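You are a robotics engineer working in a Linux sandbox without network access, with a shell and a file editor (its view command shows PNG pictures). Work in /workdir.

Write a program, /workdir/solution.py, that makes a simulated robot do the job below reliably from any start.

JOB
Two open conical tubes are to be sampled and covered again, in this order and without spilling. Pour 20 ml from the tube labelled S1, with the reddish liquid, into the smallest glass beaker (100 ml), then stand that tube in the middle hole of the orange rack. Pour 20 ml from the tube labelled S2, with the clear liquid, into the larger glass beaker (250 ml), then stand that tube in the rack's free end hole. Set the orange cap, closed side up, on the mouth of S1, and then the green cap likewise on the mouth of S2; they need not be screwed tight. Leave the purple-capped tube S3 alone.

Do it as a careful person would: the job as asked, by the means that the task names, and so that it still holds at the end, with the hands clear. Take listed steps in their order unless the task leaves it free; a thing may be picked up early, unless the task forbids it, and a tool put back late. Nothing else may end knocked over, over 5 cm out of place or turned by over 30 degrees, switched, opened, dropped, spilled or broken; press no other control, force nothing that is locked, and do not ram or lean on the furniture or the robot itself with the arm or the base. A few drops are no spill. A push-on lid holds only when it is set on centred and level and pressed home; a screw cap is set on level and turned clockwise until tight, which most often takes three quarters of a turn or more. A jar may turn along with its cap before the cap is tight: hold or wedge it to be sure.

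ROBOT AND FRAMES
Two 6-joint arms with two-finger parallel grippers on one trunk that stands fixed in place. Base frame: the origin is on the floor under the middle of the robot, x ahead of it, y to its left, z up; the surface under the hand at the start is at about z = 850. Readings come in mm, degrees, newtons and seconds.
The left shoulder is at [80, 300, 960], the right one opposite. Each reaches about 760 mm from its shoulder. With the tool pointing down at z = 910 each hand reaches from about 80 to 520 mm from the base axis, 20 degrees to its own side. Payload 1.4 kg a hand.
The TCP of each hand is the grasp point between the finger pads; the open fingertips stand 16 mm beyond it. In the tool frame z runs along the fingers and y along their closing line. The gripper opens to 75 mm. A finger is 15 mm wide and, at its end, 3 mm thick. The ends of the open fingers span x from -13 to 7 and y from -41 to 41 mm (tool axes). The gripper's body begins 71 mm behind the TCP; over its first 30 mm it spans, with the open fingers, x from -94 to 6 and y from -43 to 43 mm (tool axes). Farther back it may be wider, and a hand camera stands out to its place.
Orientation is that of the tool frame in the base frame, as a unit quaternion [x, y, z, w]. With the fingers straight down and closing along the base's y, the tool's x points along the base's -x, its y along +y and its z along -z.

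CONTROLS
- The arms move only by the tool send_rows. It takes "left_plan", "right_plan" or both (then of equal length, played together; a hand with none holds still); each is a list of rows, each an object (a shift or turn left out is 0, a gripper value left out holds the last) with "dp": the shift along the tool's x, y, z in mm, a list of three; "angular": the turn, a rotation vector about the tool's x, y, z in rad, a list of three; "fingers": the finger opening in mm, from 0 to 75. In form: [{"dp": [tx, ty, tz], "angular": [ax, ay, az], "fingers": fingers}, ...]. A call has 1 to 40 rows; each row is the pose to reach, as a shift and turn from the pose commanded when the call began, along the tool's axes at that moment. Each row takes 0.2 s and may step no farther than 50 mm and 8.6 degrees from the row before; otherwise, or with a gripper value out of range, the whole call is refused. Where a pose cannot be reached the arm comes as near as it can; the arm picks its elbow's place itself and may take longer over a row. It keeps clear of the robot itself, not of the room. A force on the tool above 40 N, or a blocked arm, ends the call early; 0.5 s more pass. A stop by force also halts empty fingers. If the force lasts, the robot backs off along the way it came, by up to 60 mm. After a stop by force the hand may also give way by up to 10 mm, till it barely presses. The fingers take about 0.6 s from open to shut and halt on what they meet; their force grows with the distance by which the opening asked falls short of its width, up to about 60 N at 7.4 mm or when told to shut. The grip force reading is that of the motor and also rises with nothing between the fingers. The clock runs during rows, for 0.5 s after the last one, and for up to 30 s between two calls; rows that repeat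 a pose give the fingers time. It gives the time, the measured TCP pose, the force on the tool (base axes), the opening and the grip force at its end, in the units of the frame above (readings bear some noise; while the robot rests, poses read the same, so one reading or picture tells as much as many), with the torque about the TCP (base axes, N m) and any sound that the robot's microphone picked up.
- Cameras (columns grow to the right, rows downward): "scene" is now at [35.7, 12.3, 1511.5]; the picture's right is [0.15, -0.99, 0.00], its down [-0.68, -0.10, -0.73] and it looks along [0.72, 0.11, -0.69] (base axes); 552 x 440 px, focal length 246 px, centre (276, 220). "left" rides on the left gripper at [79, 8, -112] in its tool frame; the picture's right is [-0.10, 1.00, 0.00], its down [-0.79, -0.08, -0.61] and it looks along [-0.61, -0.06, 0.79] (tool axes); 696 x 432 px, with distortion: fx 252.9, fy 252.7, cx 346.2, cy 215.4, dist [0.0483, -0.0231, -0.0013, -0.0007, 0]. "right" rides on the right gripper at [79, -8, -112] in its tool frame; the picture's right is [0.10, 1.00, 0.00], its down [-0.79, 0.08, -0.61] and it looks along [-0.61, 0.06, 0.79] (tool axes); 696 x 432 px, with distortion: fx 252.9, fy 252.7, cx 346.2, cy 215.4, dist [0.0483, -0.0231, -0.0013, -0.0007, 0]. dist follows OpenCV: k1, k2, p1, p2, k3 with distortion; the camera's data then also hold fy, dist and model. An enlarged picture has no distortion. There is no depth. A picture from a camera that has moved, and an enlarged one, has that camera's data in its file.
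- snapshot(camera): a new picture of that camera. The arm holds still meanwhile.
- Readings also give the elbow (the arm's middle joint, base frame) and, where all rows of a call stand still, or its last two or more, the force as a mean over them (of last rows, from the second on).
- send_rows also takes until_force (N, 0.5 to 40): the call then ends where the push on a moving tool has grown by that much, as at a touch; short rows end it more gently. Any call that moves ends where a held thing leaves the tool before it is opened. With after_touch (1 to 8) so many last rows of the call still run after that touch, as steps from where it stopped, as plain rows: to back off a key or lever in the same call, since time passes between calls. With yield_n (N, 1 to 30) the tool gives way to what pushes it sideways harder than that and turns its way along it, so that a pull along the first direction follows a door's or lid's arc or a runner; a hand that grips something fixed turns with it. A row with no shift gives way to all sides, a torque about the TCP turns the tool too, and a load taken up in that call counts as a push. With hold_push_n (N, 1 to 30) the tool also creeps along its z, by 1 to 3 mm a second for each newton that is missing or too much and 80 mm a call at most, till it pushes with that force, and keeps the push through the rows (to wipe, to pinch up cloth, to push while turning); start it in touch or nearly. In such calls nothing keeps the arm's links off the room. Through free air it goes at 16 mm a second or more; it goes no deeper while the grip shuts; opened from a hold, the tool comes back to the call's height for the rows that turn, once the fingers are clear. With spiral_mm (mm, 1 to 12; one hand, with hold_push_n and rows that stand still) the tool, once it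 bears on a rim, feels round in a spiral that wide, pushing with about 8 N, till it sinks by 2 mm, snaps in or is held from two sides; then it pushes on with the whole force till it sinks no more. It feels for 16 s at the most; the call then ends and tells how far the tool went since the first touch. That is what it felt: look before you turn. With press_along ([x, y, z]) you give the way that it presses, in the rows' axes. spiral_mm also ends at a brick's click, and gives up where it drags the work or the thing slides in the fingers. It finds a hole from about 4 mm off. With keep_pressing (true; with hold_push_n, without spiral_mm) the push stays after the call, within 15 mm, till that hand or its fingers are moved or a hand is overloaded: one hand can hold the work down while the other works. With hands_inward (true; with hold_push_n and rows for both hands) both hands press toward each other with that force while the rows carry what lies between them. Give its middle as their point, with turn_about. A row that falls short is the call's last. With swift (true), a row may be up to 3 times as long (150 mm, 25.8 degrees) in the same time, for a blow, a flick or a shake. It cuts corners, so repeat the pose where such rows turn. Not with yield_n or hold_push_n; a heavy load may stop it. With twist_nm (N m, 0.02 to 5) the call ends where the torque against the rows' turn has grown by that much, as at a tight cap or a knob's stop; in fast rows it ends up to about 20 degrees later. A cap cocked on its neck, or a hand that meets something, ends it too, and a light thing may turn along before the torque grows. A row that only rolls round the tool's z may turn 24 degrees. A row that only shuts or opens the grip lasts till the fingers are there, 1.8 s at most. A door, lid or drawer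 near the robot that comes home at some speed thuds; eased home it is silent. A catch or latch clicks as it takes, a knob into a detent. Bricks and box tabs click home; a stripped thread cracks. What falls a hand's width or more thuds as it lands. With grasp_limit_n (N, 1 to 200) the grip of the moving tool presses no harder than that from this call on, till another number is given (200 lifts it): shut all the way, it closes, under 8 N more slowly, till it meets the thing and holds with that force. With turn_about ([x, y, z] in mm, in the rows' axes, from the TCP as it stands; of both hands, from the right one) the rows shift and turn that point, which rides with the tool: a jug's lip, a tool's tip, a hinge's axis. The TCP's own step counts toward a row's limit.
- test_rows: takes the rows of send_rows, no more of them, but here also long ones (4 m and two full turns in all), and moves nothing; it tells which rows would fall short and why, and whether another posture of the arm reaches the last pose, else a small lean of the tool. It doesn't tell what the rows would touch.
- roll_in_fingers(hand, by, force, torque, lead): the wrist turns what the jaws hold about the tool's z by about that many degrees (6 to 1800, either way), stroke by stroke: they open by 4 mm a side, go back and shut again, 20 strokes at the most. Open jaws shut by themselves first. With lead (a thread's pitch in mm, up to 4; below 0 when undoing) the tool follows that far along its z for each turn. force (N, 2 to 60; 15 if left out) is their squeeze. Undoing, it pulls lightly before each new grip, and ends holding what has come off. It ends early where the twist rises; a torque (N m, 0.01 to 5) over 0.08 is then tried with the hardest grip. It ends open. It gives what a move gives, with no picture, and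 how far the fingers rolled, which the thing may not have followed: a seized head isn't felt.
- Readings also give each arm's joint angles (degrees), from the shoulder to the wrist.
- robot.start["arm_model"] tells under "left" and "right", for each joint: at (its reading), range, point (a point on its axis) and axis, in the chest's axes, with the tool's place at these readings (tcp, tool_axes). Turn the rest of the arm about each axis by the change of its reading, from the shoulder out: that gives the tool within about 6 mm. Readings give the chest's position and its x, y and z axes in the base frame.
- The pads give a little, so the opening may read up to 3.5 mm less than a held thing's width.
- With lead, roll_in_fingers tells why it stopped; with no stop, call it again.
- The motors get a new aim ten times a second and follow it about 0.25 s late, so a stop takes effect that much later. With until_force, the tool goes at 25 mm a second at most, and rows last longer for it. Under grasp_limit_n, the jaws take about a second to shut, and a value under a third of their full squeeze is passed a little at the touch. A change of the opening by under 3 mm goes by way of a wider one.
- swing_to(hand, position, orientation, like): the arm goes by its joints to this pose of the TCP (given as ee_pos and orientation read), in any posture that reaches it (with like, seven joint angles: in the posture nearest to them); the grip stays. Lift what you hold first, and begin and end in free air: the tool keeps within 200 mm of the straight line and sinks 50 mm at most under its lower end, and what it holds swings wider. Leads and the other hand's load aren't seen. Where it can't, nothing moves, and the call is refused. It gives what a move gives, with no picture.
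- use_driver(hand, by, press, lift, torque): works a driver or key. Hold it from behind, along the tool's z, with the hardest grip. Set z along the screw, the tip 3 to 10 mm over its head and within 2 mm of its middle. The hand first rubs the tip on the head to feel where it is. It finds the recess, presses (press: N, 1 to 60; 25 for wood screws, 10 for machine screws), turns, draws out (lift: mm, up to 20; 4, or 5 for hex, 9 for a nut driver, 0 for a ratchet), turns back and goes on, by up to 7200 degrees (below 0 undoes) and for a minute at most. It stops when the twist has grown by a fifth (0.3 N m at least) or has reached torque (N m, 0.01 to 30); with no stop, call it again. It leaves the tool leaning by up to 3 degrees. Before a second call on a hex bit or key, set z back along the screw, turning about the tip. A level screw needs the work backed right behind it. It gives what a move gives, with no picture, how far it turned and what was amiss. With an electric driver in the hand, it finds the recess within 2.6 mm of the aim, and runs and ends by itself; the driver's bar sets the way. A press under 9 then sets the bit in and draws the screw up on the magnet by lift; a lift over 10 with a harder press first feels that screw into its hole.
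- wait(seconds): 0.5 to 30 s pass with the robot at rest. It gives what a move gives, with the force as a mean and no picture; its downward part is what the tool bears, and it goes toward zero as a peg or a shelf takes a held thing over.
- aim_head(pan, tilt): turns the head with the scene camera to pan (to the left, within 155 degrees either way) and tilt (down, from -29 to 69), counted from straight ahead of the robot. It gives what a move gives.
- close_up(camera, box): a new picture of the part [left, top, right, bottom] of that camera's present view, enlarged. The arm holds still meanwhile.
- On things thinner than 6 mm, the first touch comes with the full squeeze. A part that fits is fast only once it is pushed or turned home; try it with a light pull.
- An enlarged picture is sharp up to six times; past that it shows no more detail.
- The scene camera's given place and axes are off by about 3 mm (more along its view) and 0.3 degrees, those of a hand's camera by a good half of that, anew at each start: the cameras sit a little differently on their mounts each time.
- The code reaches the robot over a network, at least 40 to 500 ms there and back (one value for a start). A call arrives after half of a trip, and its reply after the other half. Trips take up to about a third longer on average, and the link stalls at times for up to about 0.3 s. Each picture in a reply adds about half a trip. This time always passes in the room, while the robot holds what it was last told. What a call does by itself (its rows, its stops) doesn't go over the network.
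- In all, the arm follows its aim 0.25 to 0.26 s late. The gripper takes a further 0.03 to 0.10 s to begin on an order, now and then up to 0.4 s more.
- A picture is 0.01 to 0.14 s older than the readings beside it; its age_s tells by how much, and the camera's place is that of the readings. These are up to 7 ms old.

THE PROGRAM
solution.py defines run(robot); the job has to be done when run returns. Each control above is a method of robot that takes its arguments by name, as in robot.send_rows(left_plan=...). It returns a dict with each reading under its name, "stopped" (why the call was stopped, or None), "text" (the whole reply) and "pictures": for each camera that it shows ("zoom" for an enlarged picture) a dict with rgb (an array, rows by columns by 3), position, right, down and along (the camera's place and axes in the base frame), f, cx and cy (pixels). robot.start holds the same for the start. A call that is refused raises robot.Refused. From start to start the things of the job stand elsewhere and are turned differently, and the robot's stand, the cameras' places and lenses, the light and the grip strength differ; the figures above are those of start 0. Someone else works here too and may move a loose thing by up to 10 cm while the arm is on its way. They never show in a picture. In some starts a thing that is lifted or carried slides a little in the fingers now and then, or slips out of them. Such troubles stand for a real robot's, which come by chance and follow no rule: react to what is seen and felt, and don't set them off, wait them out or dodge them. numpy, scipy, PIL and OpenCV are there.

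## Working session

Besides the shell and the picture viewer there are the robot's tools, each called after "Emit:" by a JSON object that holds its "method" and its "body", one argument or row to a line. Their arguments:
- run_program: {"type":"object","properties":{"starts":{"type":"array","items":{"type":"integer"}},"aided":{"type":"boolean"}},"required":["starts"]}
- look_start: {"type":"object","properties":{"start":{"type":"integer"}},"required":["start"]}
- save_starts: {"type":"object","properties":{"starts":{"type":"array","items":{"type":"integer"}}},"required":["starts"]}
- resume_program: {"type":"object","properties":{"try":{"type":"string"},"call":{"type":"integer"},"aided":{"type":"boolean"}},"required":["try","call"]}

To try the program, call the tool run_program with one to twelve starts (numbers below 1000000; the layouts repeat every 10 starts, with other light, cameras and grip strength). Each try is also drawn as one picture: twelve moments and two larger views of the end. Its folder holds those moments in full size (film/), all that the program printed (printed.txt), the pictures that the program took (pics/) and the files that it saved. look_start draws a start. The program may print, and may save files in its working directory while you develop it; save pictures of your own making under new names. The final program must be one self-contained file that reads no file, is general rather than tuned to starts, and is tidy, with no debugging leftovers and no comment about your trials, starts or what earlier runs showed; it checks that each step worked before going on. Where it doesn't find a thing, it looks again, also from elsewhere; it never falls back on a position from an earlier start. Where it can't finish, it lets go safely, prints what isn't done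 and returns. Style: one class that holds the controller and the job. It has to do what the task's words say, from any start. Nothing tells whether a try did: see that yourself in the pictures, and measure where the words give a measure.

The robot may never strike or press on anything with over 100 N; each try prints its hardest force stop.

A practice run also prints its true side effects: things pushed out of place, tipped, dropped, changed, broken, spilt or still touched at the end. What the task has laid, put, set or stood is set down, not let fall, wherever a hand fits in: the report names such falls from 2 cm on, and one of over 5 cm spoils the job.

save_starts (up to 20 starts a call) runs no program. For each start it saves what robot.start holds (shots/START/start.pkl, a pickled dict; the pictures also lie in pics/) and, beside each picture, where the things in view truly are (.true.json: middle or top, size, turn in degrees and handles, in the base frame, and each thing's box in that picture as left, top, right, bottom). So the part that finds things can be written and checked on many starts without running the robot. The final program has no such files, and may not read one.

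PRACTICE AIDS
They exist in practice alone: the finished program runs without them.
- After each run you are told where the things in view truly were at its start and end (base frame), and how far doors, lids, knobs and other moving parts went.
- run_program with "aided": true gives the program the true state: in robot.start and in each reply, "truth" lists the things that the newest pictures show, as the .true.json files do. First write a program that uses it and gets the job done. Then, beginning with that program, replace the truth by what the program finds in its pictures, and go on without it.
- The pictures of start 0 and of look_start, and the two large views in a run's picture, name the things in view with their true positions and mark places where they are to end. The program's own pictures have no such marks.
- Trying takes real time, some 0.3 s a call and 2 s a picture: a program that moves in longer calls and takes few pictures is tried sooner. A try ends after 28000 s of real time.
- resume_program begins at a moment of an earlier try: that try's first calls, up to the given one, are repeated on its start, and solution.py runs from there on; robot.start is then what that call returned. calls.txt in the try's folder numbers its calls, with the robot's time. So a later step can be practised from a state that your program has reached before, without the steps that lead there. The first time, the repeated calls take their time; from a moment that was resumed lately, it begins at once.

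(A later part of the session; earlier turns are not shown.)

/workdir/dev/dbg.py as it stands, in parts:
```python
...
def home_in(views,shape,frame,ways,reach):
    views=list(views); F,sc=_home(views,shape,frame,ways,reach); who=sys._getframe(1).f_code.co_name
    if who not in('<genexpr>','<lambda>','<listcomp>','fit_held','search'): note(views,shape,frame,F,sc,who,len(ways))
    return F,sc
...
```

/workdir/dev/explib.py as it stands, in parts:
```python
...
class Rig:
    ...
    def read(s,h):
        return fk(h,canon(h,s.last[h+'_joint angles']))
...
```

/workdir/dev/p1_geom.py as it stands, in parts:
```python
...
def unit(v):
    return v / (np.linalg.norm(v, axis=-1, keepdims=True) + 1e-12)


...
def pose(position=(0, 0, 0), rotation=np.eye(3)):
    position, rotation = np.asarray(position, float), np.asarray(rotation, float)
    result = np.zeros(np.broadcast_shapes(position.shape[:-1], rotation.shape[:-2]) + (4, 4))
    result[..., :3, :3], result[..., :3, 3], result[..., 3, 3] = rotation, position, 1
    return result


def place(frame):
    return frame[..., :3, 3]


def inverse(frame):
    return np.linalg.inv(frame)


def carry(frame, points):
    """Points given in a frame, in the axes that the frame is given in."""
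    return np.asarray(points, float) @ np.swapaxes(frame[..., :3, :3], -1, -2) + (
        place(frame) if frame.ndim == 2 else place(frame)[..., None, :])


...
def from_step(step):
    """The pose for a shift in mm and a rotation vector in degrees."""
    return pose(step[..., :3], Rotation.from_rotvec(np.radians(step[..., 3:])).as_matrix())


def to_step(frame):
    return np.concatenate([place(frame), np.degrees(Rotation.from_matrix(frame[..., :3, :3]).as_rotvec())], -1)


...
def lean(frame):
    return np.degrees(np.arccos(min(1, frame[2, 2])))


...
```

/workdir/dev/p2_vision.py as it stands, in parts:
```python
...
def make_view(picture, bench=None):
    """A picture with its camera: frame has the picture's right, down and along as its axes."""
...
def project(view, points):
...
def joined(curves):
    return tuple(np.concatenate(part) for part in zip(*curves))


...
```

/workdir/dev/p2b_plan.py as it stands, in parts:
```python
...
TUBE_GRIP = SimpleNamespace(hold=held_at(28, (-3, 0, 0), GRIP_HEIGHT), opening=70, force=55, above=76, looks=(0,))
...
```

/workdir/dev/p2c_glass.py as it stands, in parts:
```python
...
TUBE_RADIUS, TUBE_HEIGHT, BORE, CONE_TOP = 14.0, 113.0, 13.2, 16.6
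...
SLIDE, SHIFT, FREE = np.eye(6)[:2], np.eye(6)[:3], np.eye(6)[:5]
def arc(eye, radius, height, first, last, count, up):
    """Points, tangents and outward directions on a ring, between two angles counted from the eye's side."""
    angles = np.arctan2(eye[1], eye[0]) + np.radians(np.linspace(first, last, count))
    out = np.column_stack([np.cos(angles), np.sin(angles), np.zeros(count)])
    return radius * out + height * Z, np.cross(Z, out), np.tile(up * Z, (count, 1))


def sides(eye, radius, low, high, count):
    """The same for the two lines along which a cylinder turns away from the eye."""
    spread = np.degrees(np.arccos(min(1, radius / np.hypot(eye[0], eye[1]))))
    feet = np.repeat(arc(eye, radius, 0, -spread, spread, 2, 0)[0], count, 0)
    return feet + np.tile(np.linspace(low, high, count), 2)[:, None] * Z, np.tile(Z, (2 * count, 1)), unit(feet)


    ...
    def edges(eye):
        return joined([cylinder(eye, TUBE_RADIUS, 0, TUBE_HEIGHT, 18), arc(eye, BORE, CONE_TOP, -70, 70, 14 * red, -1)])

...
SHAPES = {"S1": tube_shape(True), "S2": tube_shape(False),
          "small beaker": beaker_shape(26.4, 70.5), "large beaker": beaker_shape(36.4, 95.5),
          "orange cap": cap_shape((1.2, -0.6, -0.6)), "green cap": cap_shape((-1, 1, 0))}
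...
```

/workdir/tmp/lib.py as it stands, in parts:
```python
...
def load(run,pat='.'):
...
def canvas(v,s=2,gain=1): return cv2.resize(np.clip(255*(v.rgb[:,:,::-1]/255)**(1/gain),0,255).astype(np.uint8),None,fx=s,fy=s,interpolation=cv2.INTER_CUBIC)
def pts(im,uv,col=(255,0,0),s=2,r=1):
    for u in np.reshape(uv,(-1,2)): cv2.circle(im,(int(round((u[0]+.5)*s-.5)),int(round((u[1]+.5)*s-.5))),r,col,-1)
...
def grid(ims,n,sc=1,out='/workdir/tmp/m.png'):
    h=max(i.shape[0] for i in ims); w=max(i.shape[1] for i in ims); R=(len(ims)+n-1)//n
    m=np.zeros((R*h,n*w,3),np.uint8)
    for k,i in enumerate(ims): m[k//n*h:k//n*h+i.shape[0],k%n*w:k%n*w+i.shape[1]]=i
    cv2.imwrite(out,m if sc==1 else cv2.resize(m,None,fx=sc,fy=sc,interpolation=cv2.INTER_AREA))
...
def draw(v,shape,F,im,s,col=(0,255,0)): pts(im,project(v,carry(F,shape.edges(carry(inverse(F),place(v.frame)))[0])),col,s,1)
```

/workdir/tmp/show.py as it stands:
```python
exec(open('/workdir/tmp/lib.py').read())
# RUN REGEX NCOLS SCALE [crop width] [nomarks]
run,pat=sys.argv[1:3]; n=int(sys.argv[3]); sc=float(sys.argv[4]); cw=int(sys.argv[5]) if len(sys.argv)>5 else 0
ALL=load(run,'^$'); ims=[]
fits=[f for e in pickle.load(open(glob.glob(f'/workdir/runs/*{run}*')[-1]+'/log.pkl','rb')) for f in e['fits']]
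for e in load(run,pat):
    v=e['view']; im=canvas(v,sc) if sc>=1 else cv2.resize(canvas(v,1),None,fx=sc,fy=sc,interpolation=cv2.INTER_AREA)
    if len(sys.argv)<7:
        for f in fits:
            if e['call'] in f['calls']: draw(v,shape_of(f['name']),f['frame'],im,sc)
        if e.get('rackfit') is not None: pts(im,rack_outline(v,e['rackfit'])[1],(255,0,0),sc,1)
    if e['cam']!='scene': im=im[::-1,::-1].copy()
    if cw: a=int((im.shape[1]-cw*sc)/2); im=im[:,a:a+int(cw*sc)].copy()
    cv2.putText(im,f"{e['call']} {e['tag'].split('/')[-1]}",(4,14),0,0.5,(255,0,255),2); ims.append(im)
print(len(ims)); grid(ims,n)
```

View /workdir/tmp/m1.png

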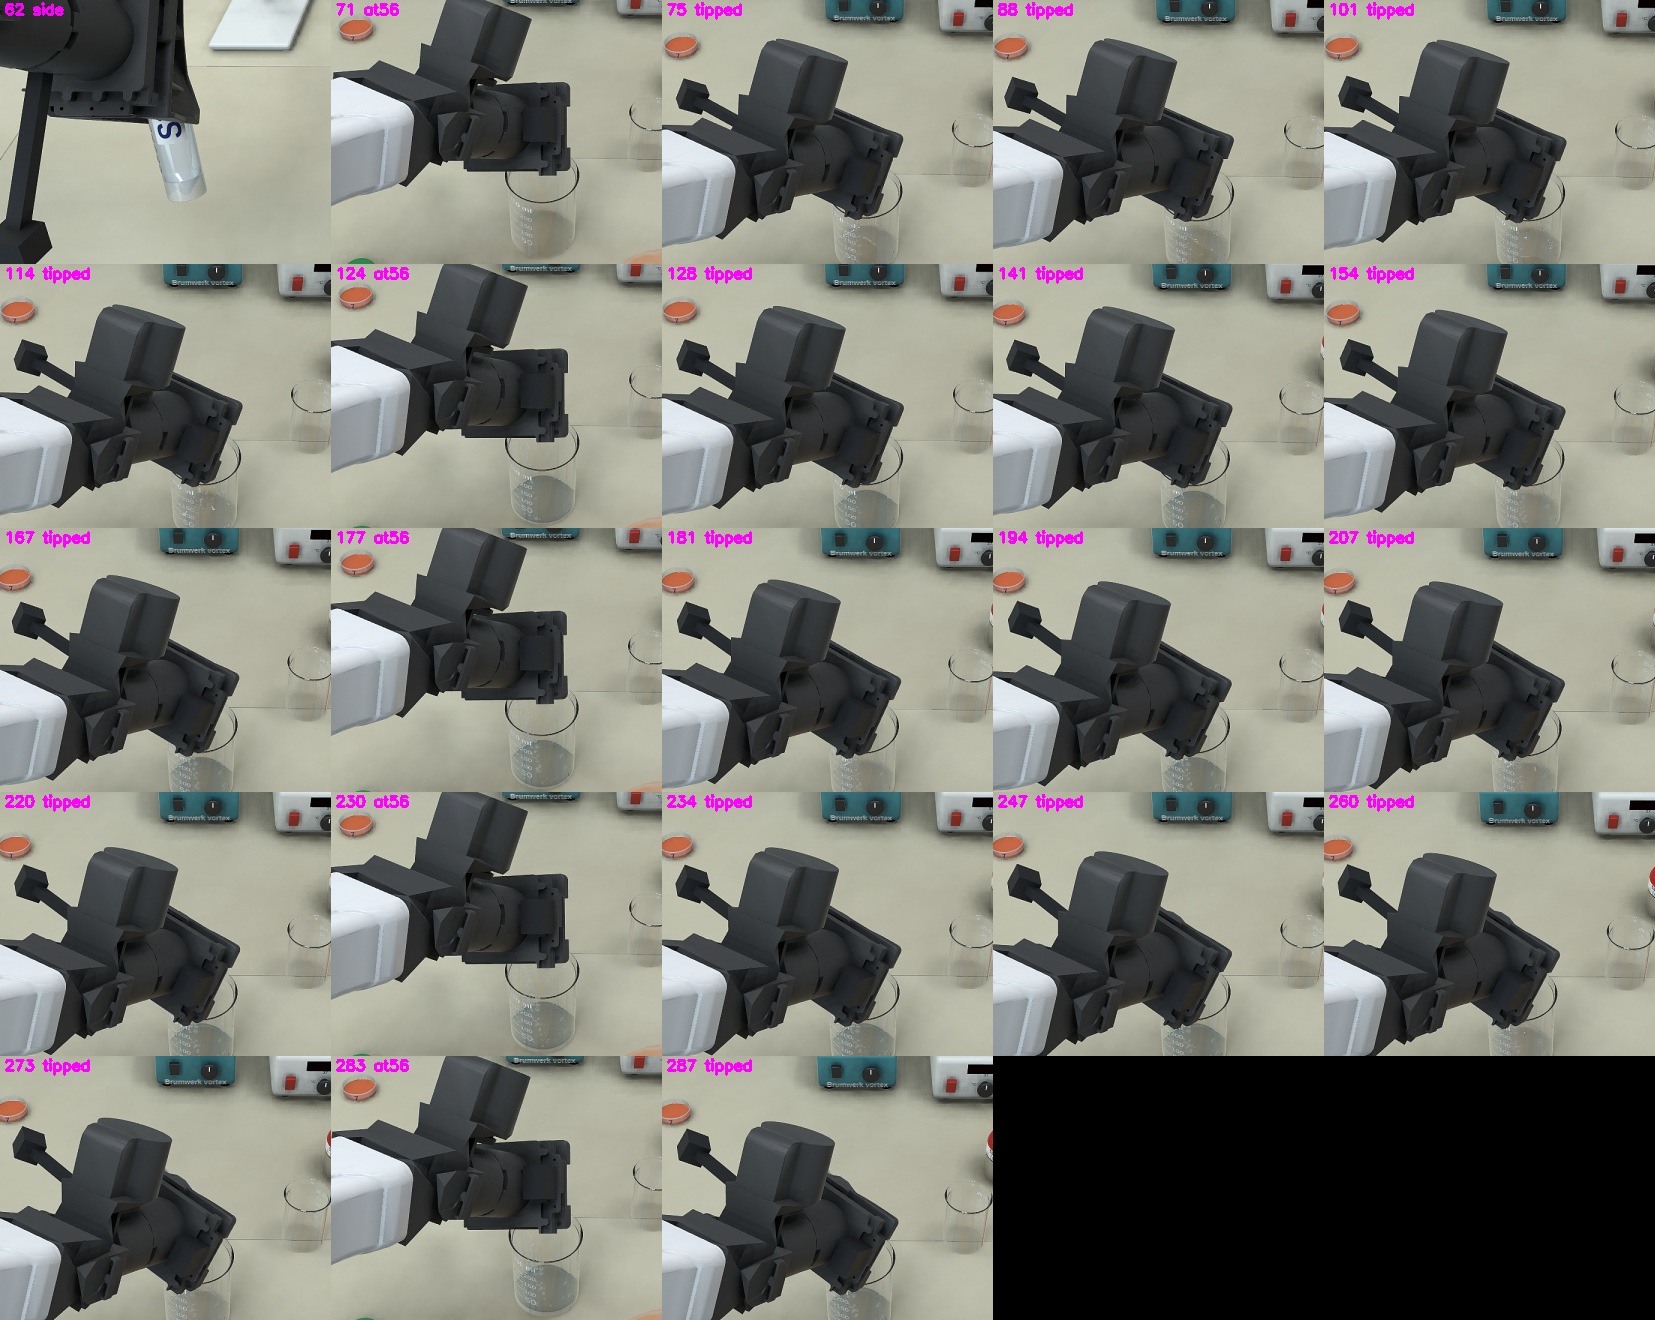

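```bash
cd /workdir; python3 tmp/show.py 016_start35 '(left|right) z .*(check_hold|lean_over)' 4 0.6 0 2>&1 | tail -3; cat runs/016_start35/printed.txt
```

```text
5
10 7 find_rack (183, 0.87) [ 5.7 -1.7 -0.  -0.   0.   0.4]
35 calib left 6 [  0.2  -0.9   0.3   2.5  -3.   -1.4   9.5 -11.5  -3.6   3.1   0.5  -3.7  -0.1  -0.1  -0.1]
60 calib right 6 [ -0.   -0.7   0.6  -3.9   1.1  -1.5 -15.4   2.3   2.6   1.7  -0.6  -2.4  -0.5   0.1   0.1]
72 48 spot r S1 0.70 d [-6.2 -0.8 -0.6] err [-1.8 -3.7 -0.1] 0 
77 51 spot r S1 0.68 d [ 0.6  2.2 -0.4] err [-1.6 -1.4 -0.5] 0 
88 take right S1 True 26.4 58.8
88 LEVEL [40, 48] 66.3 0.33/0.17 ['66.5', '65.9']
96 59 HOLD 0.69 [-1.2  0.8 -0.2] [ 0.4 -0.6] err [-2.1 -2.  -0.5] 26 26.0
108 pour plan 9 [654.4 -94.5 958.5] 11 64
119 74 spot r small beaker 0.67 d [-5.  -5.1] err [-1.6 -6.7 -0.8] 0 
130 tipped 82.0 [ 2.5 -7.6 -0.6] 80
136 POUR 82.5 reached 82.0
145 82 HOLD 0.64 [-4.3  0.7  8.1] [ 0.  -4.3] err [-3.4 -2.1 -0.2] 24 21.4
157 LEVEL [82, 84] 44.9 0.29/0.17 ['44.8', '44.9']
161 TROUBLE a pose is out of the right arm's reach
Stopped: a pose is out of the right arm's reach. Not done: pour 20 ml from S1 into the small beaker; stand S1 in the middle hole; pour 20 ml from S2 into the large beaker; stand S2 in the free end hole; set the orange cap on S1; set the green cap on S2.
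180 calls 96
```

View /workdir/tmp/m.png

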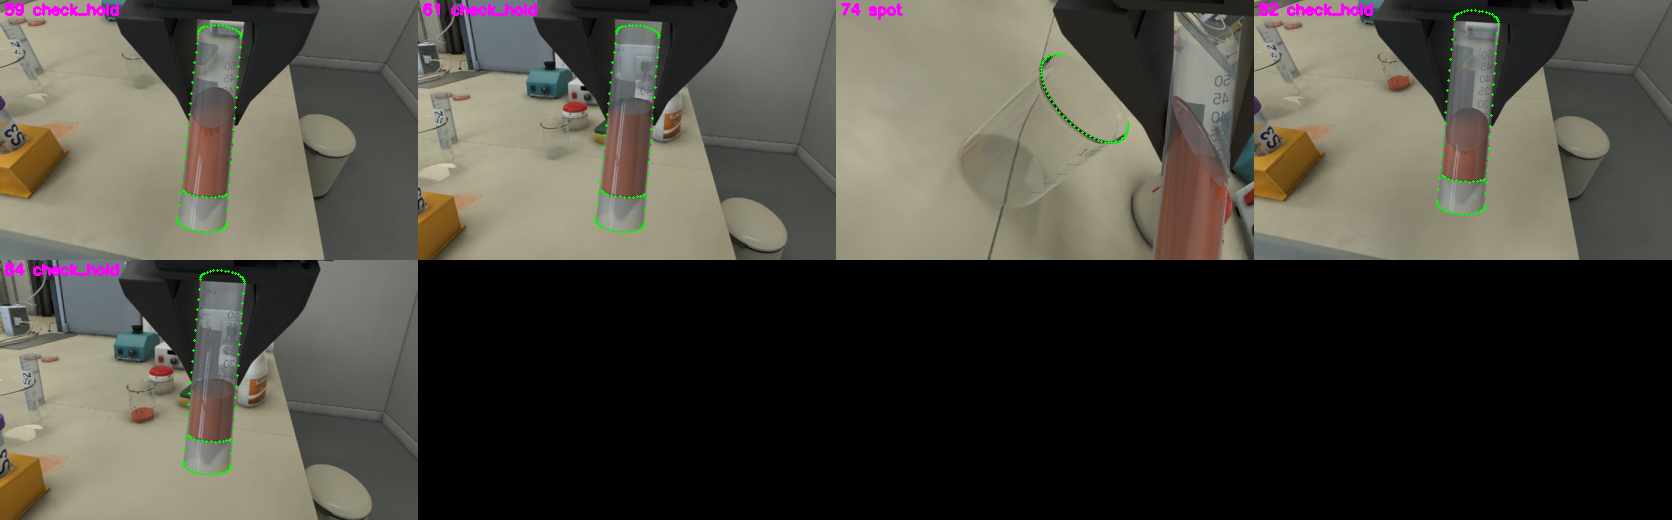

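```bash
cd /workdir; cat runs/016_start30/printed.txt | tail -32; python3 tmp/show.py 016_start30 '(left|right) z .*(close_in)' 4 0.6 0 x 2>&1 | tail -3; python3 -c "
import json;d=json.load(open('start0/pics/000_scene.true.json')) if 0 else None
import glob;print(glob.glob('shots/1/*')+glob.glob('shots/1/pics/*'))"; grep -h -A12 'tube cap' shots/1/pics/*scene*.true.json | head -40
```

```text
354 194 spot l large beaker 0.48 d [-1.9  4.4] err [ 1.   6.5 -0.2] 0 
366 tipped 80.1 [ 4.3  0.2 -1.8] 79
371 POUR 80.0 reached 80.1
380 202 HOLD 0.64 [ 7.5 -1.  -1.8] [0.3 4.8] err [ 3.5  1.6 -4.5] 26 30.5
380 LEVEL [202, 204] 59.2 0.33/0.17 ['59.2', '59.2']
389 207 spot l large beaker 0.45 d [-0.8  0.6] err [ 0.2  7.2 -0.2] 0 
400 tipped 84.9 [ 6.2 -1.6 -3.5] 83
406 POUR 84.9 reached 84.9
414 215 HOLD 0.63 [ 7.4 -1.  -1.8] [0.1 4.6] err [ 3.6  1.  -4.2] 26 30.1
414 LEVEL [215, 217] 41.7 0.59/0.07 ['41.7', '41.5']
424 220 spot l large beaker 0.50 d [-0.6  0.6] err [ 0.4  7.1 -0.2] 0 
433 tipped 85.4 [ 6.5 -1.  -3.2] 83
439 POUR 85.5 reached 85.4
448 228 HOLD 0.63 [ 7.7 -1.1 -1.8] [0.3 5. ] err [ 4.1  1.  -5.1] 26 30.7
448 LEVEL [228, 230] 37.0 0.67/0.04 ['37.2', '36.9']
21.1 ml of S2 are in the large beaker.
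461 239 held l S2 0.62 d [-10.6   1.3   1.6  -0.9  -5.2] err [ 2.3  3.9 -0.5] 5 5.3
461    miss [-0.8  2.5 23.9]
469 248 held l S2 0.69 d [ 1.5 -0.2 -0.4 -0.  -0.3] err [ 2.2  3.5 -0. ] 1 0.5
469    miss [0.9 0.1 4.2]
473 254 held l S2 0.68 d [ 0.2 -0.1  0.3 -0.1  0.4] err [2.  3.3 0.2] 1 0.4
473    miss [0.1 0.1 4.4]
477 ENTER 7.8 [-1.8, 1.7, -0.3]
508 267 inspect l top 0.95 d [-0.6  1.  -5.9 -0.8 -1.3] err [ 2.9  3.3 -5.6] 0 1.6
508 INSPECT S2 (array([ 1.1,  0. , -5.9]), np.float64(1.6))
516 279 spot l orange cap 0.82 d [-0.5 -2.5 -1.3] err [ 1.3  2.6 -1.5] 0 
520 282 spot l orange cap 0.84 d [-0.7  0.7 -0.2] err [ 1.7  3.4 -1.7] 0 
522 284 spot l orange cap 0.81 d [ 0.1 -0.2  0.2] err [ 1.6  3.3 -1.5] 0 
538 take left orange cap True 34.2 12.5
538 TROUBLE there is no room to set orange cap down
Stopped: there is no room to set orange cap down. Not done: set the orange cap on S1; set the green cap on S2.
558 calls 297
7
['shots/1/start.pkl', 'shots/1/pics', 'shots/1/pics/000_scene.png', 'shots/1/pics/000_left.json', 'shots/1/pics/000_left.png', 'shots/1/pics/000_scene.json', 'shots/1/pics/000_scene.true.json', 'shots/1/pics/000_right.true.json', 'shots/1/pics/000_right.png', 'shots/1/pics/000_left.true.json', 'shots/1/pics/000_right.json']
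{"time_s": 0.0, "things": [{"name": "sample tube", "centre": [504.0, -146.0, 906.0], "size": [29.0, 28.0, 113.0], "yaw": -13.0, "tilt": 0, "foot_top_z": [850.0, 963.0], "box": [303, 212, 314, 237]}, {"name": "beaker", "centre": [588.0, -86.0, 886.0], "size": [55.0, 55.0, 71.0], "yaw": -41.0, "tilt": 0, "foot_top_z": [850.0, 921.0], "box": [283, 202, 297, 223]}, {"name": "tube rack hole 3", "top": [430.0, 0.0, 854.0], "size": [32.0, 32.0], "yaw": -90.0}, {"name": "sample tube", "centre": [623.0, 158.0, 906.0], "size": [29.0, 28.0, 113.0], "yaw": 54.0, "tilt": 0, "foot_top_z": [850.0, 963.0], "box": [222, 192, 234, 217]}, {"name": "beaker", "centre": [555.0, 37.0, 898.0], "size": [75.0, 75.0, 96.0], "yaw": 23.0, "tilt": 0, "foot_top_z": [850.0, 946.0], "box": [248, 203, 268, 233]}, {"name": "tube rack hole 1", "top": [430.0, 84.0, 854.0], "size": [32.0, 32.0], "yaw": -90.0}, {"name": "tube cap", "centre": [460.0, 180.0, 856.0], "size": [35.0, 35.0, 12.0], "yaw": -90.0, "tilt": 0, "foot_top_z": [850.0, 862.0], "box": [215, 242, 226, 252]}, {"name": "tube cap", "centre": [480.0, 250.0, 856.0], "size": [35.0, 35.0, 12.0], "yaw": -90.0, "tilt": 0, "foot_top_z": [850.0, 862.0], "box": [197, 239, 207, 248]}, {"name": "sample tube", "centre": [430.0, -84.0, 910.0], "size": [29.0, 28.0, 113.0], "yaw": -90.0, "tilt": 0, "foot_top_z": [854.0, 967.0], "box": [289, 236, 299, 254]}, {"name": "tube cap", "centre": [430.0, -84.0, 964.0], "size": [35.0, 35.0, 12.0], "yaw": -90.0, "tilt": 0, "foot_top_z": [958.0, 970.0], "box": [289, 227, 301, 238]}, {"name": "tube rack", "centre": [430.0, 0.0, 877.0], "size": [220.0, 72.0, 55.0], "yaw": -90.0, "tilt": 0, "foot_top_z": [850.0, 905.0], "box": [237, 236, 302, 263]}, {"name": "tip drawer", "centre": [575.0, 500.0, 716.0], "handles": [[346.0,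 500.0, 762.0]], "moves": "slides", "axis": [-1.0, 0.0, 0.0], "now": 0.0, "shut_open": [0.0, 380.0], "box": [110, 277, 218, 295]}, {"name": "sponge", "centre": [750.0, -240.0, 866.0], "corners": [[799.0, -218.0, 853.0], [711.0, -203.0, 853.0], [701.0, -262.0, 867.0], [789.0, -277.0, 879.0]], "top_z": 882.0, "box": [312, 179, 328, 198]}, {"name": "lab cleaner bottle trigger", "centre": [743.0, -345.0, 1030.0], "handles": [[738.0, -341.0, 1025.0]], "moves": "turns", "axis": [-0.5, -0.87, 0.0], "pivot": [747.0, -347.0, 1053.0], "now": -0.0, "shut_open": [0.0, 20.0], "box": [349, 153, 355, 163]}, {"name": "lab cleaner bottle", "centre": [770.0, -360.0, 962.0], "size": [99.0, 52.0, 225.0], "yaw": -30.0, "tilt": 0, "foot_top_z": [850.0, 1075.0], "box": [338, 140, 362, 191]}, {"name": "pipette stand", "centre": [740.0, 500.0, 959.0], "size": [100.0, 120.0, 219.0], "yaw": -90.0, "tilt": 0, "foot_top_z": [850.0, 1069.0], "box": [122, 150, 171, 191]}]}
```

View /workdir/tmp/m.png

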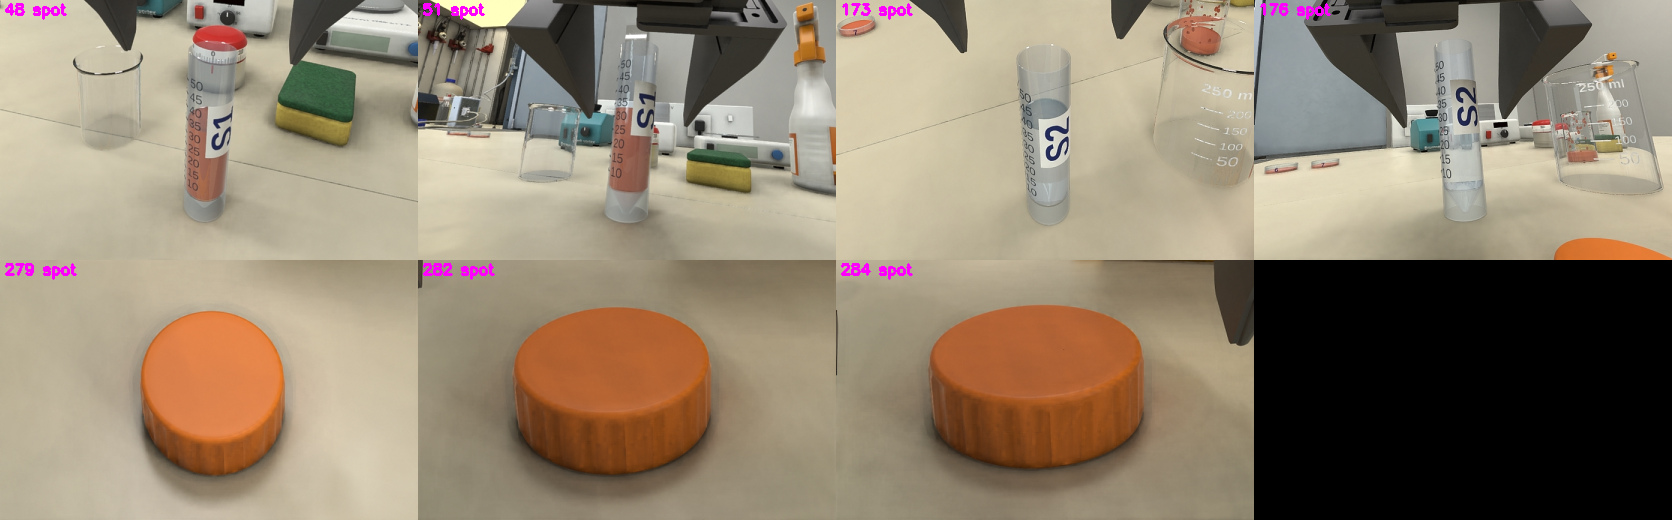

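```bash
cd /workdir; cat > tmp/s.py <<'E'
exec(open('/workdir/tmp/lib.py').read())
FOOT=SimpleNamespace(radius=14,height=60,contrast=plastic_contrast,edges=lambda eye: joined([sides(eye,14,2,52,24),arc(eye,14,0,-70,70,12,-1)]))
ims=[]
for run,n in (('017_start30','S2'),('017_start37','S1')):
    L=load(run,'scene z side|z .*check_hold')[:3]; e=L[2]; h=L[0]['cam']
    mount=inverse(L[1]['tool'][h])@L[1]['view'].frame
    own=[SimpleNamespace(**{**vars(x['view']),'frame':mount}) for x in L[:2]]
    for sw in (None,-6,-3,0,3,6):
        H=e['hold'][h] if sw is None else TUBE_GRIP.hold@from_step(np.array([0,0,0,0,sw,0.]))
        if sw is not None: H,_=home_in(own,SHAPES[n],H,SHIFT,3)
        T=e['tool'][h]@H
        F,sc=home_in([e['view']],FOOT,T,np.eye(6)[[1,2,4]],8)
        H2=H@pose(rotation=(inverse(T)@F)[:3,:3]); H2,s2=home_in(own,SHAPES[n],H2,SHIFT,3)
        D=inverse(TUBE_GRIP.hold)@H2
        t=[t for t in e['truth'] if t['name']=='sample tube' and t['centre'][2]>980]
        print(n,sw,round(sc,2),to_step(inverse(T)@F),'->',round(s2,2),carry(D,72*Z)-72*Z,to_step(D)[3:],round(lean(e['tool'][h]@H2),1),t[0]['tilt'])
    im=canvas(e['view'],1.3); draw(e['view'],FOOT,F,im,1.3); ims.append(im)
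grid(ims,2)
E
python3 tmp/s.py
```

```text
S2 None 0.91 [ 0.   -3.    6.58  0.   -1.75  0.  ] -> 0.63 [-0.87 -0.45 -1.03] [ 0.28 -1.61 -0.01] 24.8 27
S2 -6 0.92 [-0.02  0.33  5.08  0.    4.92  0.  ] -> 0.63 [ 5.53 -1.06 -3.69] [ 0.   -1.08  0.  ] 25.3 27
S2 -3 0.92 [ 0.   -0.92  5.33  0.    1.92 -0.  ] -> 0.62 [-0.86 -0.25 -0.92] [ 0.   -1.08 -0.  ] 25.3 27
S2 0 0.91 [ 0.   -2.83  6.42 -0.   -1.08  0.  ] -> 0.62 [-0.79 -0.25 -0.93] [-0.   -1.08  0.  ] 25.3 27
S2 3 0.92 [ 0.02 -0.58  6.42 -0.   -4.08  0.  ] -> 0.62 [-0.83 -0.25 -0.91] [-0.   -1.08  0.  ] 25.3 27
S2 6 0.91 [-0.04 -2.08  7.17  0.   -7.25 -0.  ] -> 0.62 [-0.85 -0.31 -0.96] [ 0.   -1.25 -0.  ] 25.2 27
S1 None 0.91 [0.   3.   4.08 0.   0.   0.  ] -> 0.7 [-1.72  0.56  2.36] [-0.08 -1.09 -0.02] 25.4 26
S1 -6 0.92 [0.06 0.08 2.   0.   5.33 0.  ] -> 0.64 [-0.49  0.19  2.39] [ 0.   -0.67  0.  ] 25.8 26
S1 -3 0.91 [ 0.02  1.67  3.   -0.    2.33  0.  ] -> 0.7 [-1.76  0.56  2.43] [-0.   -0.67  0.  ] 25.8 26
S1 0 0.9 [ 0.02  3.75  4.58  0.   -0.75 -0.  ] -> 0.7 [-1.75  0.56  2.44] [ 0.   -0.75 -0.  ] 25.7 26
S1 3 0.92 [-0.01  0.75  4.08 -0.   -3.92  0.  ] -> 0.7 [-1.83  0.56  2.41] [-0.   -0.92  0.  ] 25.5 26
S1 6 0.91 [ 0.08  1.08  4.76  0.   -6.67 -0.  ] -> 0.7 [-1.75  0.56  2.43] [ 0.   -0.67 -0.  ] 25.8 26
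```

View /workdir/tmp/m.png

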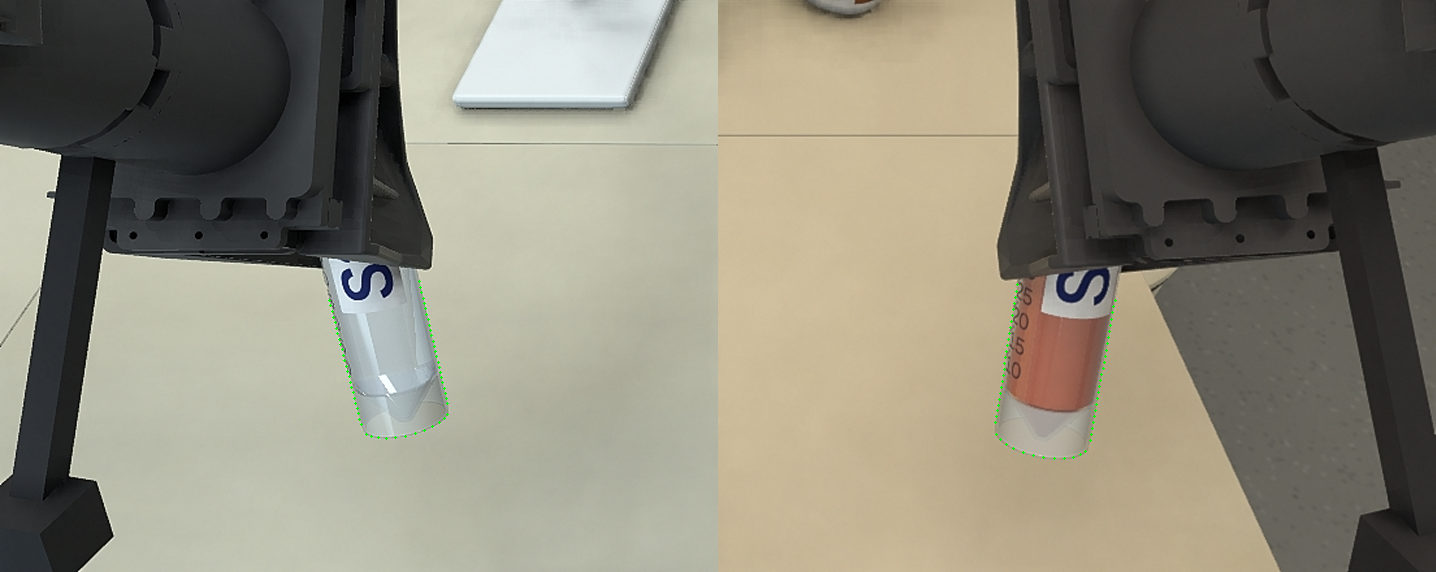

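```bash
cd /workdir; cat > tmp/s2.py <<'E'
exec(open('/workdir/tmp/lib.py').read())
ims=[]
for run,k in (('017_start30',0),('016_start30',-1)):
    L=load(run,r"z .*check_hold \['S2"); L=L[:2] if k==0 else L[-2:]; h=L[0]['cam']
    mount=inverse(L[1]['tool'][h])@L[1]['view'].frame
    own=[SimpleNamespace(**{**vars(x['view']),'frame':mount}) for x in L[:2]]
    H,s=home_in(own,SHAPES['S2'],TUBE_GRIP.hold,SHIFT,2); print(s,to_step(inverse(TUBE_GRIP.hold)@H))
    los=unit(carry(inverse(H),place(mount))*-1)
    print([(d,round(home_in(own,SHAPES['S2'],H@pose(d*los),SHIFT[1:],2)[1],2)) for d in range(-4,11)])
    for v in own:
        im=canvas(v,2.2); 
        pts(im,project(v,carry(H,SHAPES['S2'].edges(carry(inverse(H),place(mount)))[0][::3])),(0,255,0),2.2,1)
        ims.append(im[::-1,::-1][:,600:950])
grid(ims,4)
E
python3 tmp/s2.py
```

```text
0.6232282 [-0.6  -0.25 -0.65  0.   -0.    0.  ]
[(-4, np.float32(0.44)), (-3, np.float32(0.48)), (-2, np.float32(0.53)), (-1, np.float32(0.59)), (0, np.float32(0.62)), (1, np.float32(0.6)), (2, np.float32(0.58)), (3, np.float32(0.59)), (4, np.float32(0.6)), (5, np.float32(0.61)), (6, np.float32(0.62)), (7, np.float32(0.63)), (8, np.float32(0.63)), (9, np.float32(0.63)), (10, np.float32(0.61))]
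0.6014396 [-0.85 -0.35  0.4   0.   -0.    0.  ]
[(-4, np.float32(0.43)), (-3, np.float32(0.47)), (-2, np.float32(0.5)), (-1, np.float32(0.57)), (0, np.float32(0.6)), (1, np.float32(0.58)), (2, np.float32(0.57)), (3, np.float32(0.59)), (4, np.float32(0.59)), (5, np.float32(0.58)), (6, np.float32(0.6)), (7, np.float32(0.59)), (8, np.float32(0.62)), (9, np.float32(0.61)), (10, np.float32(0.59))]
```

View /workdir/tmp/m.png

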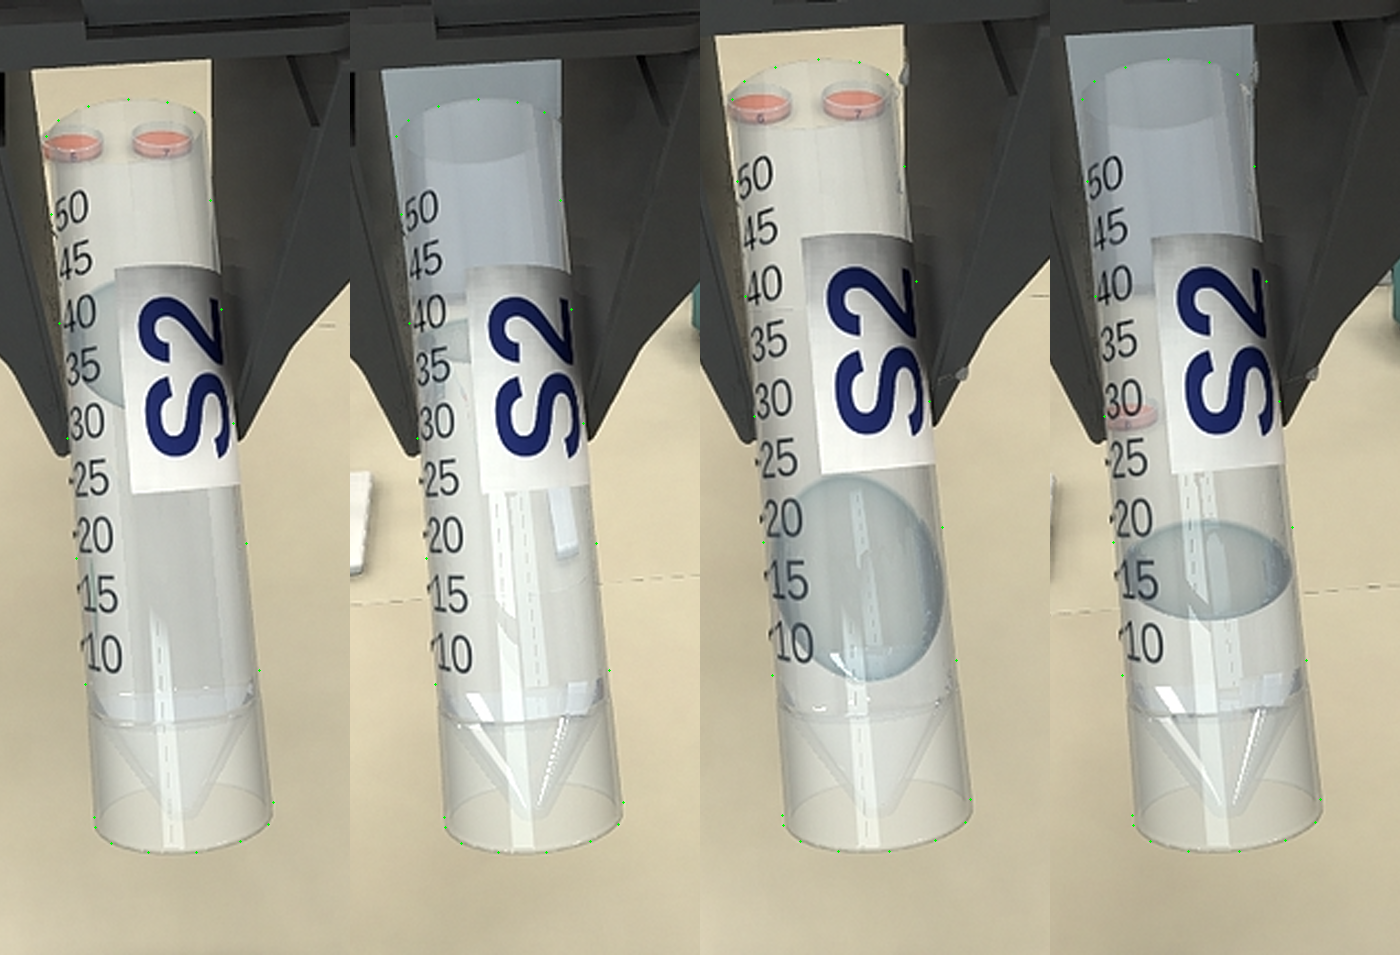

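```bash
cd /workdir; cat > tmp/s2.py <<'E'
exec(open('/workdir/tmp/lib.py').read())
def foot(cone,top): return SimpleNamespace(radius=14,height=113,contrast=plastic_contrast,edges=lambda eye: joined([sides(eye,14,1,42,20),arc(eye,14,0,-75,75,20,-1),arc(eye,BORE,CONE_TOP,-70,70,cone,-1),arc(eye,14,113,*((100,260) if eye[2]>113 else (-80,80)),top,1)]))
for run in ('016_start30','016_start35','017_start30','017_start37','015_start30','015_start35'):
    try: A=load(run,r"z .*check_hold \['S")
    except Exception as x: print(run,x); continue
    for k in list(range(0,len(A)-1,2))[::(4 if run=='017_start30' else 1)]:
        L=A[k:k+2]; h=L[0]['cam']
        if run.startswith('015'): L=L[:1]
        mount=inverse(L[-1]['tool'][h])@L[-1]['view'].frame
        own=[SimpleNamespace(**{**vars(x['view']),'frame':mount}) for x in L]; o=''
        for sh in (foot(0,0),foot(10,10)):
            H,s=home_in(own,sh,TUBE_GRIP.hold,SHIFT*[[.8],[.3],[1]],14); H,s=home_in(own,sh,H,np.vstack([SHIFT,.4*FREE[3]]),2)
            los=unit(carry(inverse(H),place(mount))*-1)
            far=max(home_in(own,sh,H@pose(d*los),SHIFT[1:],2)[1] for d in (5,7,9))
            o+=f' | {s:.2f}/{far:.2f} {to_step(inverse(TUBE_GRIP.hold)@H)[:4].round(1)}'
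        print(run[2:],L[0]['call'],L[0]['load'][h],o)
E
python3 tmp/s2.py
```

```text
6_start30 59 S1  | 0.82/0.77 [14.1  2.4 13.6  2.2] | 0.79/0.74 [-1.   0.9  1.   0.9]
6_start30 82 S1  | 0.87/0.83 [ 3.8  0.9 16.6  0.3] | 0.80/0.75 [-0.8  0.6  0.9  0.7]
6_start30 100 S1  | 0.87/0.82 [ 4.4  0.9 16.5  0.3] | 0.79/0.76 [-0.8  0.4  0.9  0.2]
6_start30 118 S1  | 0.86/0.79 [ 4.2  0.6 16.4  0. ] | 0.79/0.75 [-0.8  0.2  0.9  0.1]
6_start30 184 S2  | 0.86/0.80 [ 0.7 -0.5 -0.4  0. ] | 0.73/0.69 [-0.8 -0.5  0.3 -0.1]
6_start30 202 S2  | 0.86/0.80 [ 0.8 -0.6 -0.3  0. ] | 0.73/0.68 [-0.8 -0.6  0.4 -0.2]
6_start30 215 S2  | 0.86/0.82 [ 0.  -0.5  0.  -0. ] | 0.73/0.69 [-0.9 -0.6  0.4 -0.3]
6_start30 228 S2  | 0.86/0.80 [ 1.  -0.7 -0.4 -0.1] | 0.72/0.69 [-0.8 -0.6  0.4 -0.4]
6_start35 59 S1  | 0.89/0.85 [ 6.1  2.  14.6 -0.2] | 0.81/0.76 [-0.9  1.3 -0.1  0.5]
6_start35 82 S1  | 0.86/0.83 [ 3.   0.9  6.7 -0. ] | 0.74/0.66 [ 6.5  1.   5.5 -0.9]
7_start30 59 S2  | 0.85/0.81 [ 0.5 -0.2 -1.1  0.1] | 0.72/0.68 [-0.6 -0.1 -0.7  0.3]
7_start30 118 S2  | 0.86/0.82 [ 0.3 -0.7 -1.  -0. ] | 0.73/0.70 [-0.6 -0.6 -0.7 -0.1]
7_start30 171 S2  | 0.85/0.80 [ 1.1 -0.8 -1.4  0. ] | 0.73/0.69 [-0.3 -0.9 -0.8 -0.3]
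7_start30 224 S2  | 0.85/0.81 [ 0.5 -0.9 -1.  -0.2] | 0.73/0.70 [-0.6 -0.8 -0.6 -0.3]
7_start30 277 S2  | 0.86/0.81 [ 1.3 -0.9 -1.4 -0. ] | 0.70/0.67 [ 2.2 -1.1 -1.7 -0.3]
7_start37 60 S1  | 0.88/0.84 [0.9 0.7 1.6 0. ] | 0.82/0.76 [-1.5  0.4  2.6  0. ]
7_start37 190 S1  | 0.88/0.84 [1.1 0.8 1.6 0. ] | 0.82/0.76 [-1.5  0.6  2.6  0.1]
```

```bash
cd /workdir; python3 - <<'E'
import json
for s in range(10):
    T=json.load(open(f'shots/{s}/pics/000_scene.true.json'))['things']
    print(s,[(t['name'][:6],*map(int,t['centre'][:2])) for t in T if t['name'] in('tube rack','beaker') or (t['name']=='sample tube' and t['centre'][2]<908)])
E
python3 - <<'E'
exec(open('/workdir/tmp/lib.py').read())
ims=[]
for s in (5,7,1):
    S=pickle.load(open(f'/workdir/shots/{s}/start.pkl','rb')); v=make_view(S['pictures']['scene']); im=canvas(v,2)
    for x in range(300,800,100):
        for y in range(-500,600,100): pts(im,project(v,[x,y,850]),(0,0,255) if y else (255,0,0),2,2)
    ims.append(im[250:650])
grid(ims,1)
E
```

```text
0 [('sample', 608, -211), ('beaker', 658, -113), ('sample', 548, 138), ('beaker', 541, 11), ('tube r', 430, -50)]
1 [('sample', 504, -146), ('beaker', 588, -86), ('sample', 623, 158), ('beaker', 555, 37), ('tube r', 430, 0)]
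2 [('sample', 599, -274), ('beaker', 618, -115), ('sample', 463, 99), ('beaker', 489, 10), ('tube r', 380, -50)]
3 [('sample', 509, -277), ('beaker', 666, -135), ('sample', 594, 124), ('beaker', 563, 28), ('tube r', 430, -50)]
4 [('sample', 563, -251), ('beaker', 461, -235), ('sample', 496, 83), ('beaker', 542, -28), ('tube r', 380, -50)]
5 [('sample', 488, -225), ('beaker', 651, -93), ('sample', 642, 151), ('beaker', 546, 86), ('tube r', 430, 50)]
6 [('sample', 483, -123), ('beaker', 631, -116), ('sample', 530, 113), ('beaker', 658, 185), ('tube r', 430, 50)]
7 [('sample', 531, -212), ('beaker', 589, -108), ('sample', 541, 204), ('beaker', 651, 91), ('tube r', 430, 0)]
8 [('sample', 606, -105), ('beaker', 518, -110), ('sample', 545, 182), ('beaker', 537, 71), ('tube r', 430, 50)]
9 [('sample', 525, -283), ('beaker', 481, -207), ('sample', 636, 156), ('beaker', 588, 59), ('tube r', 430, 0)]
```

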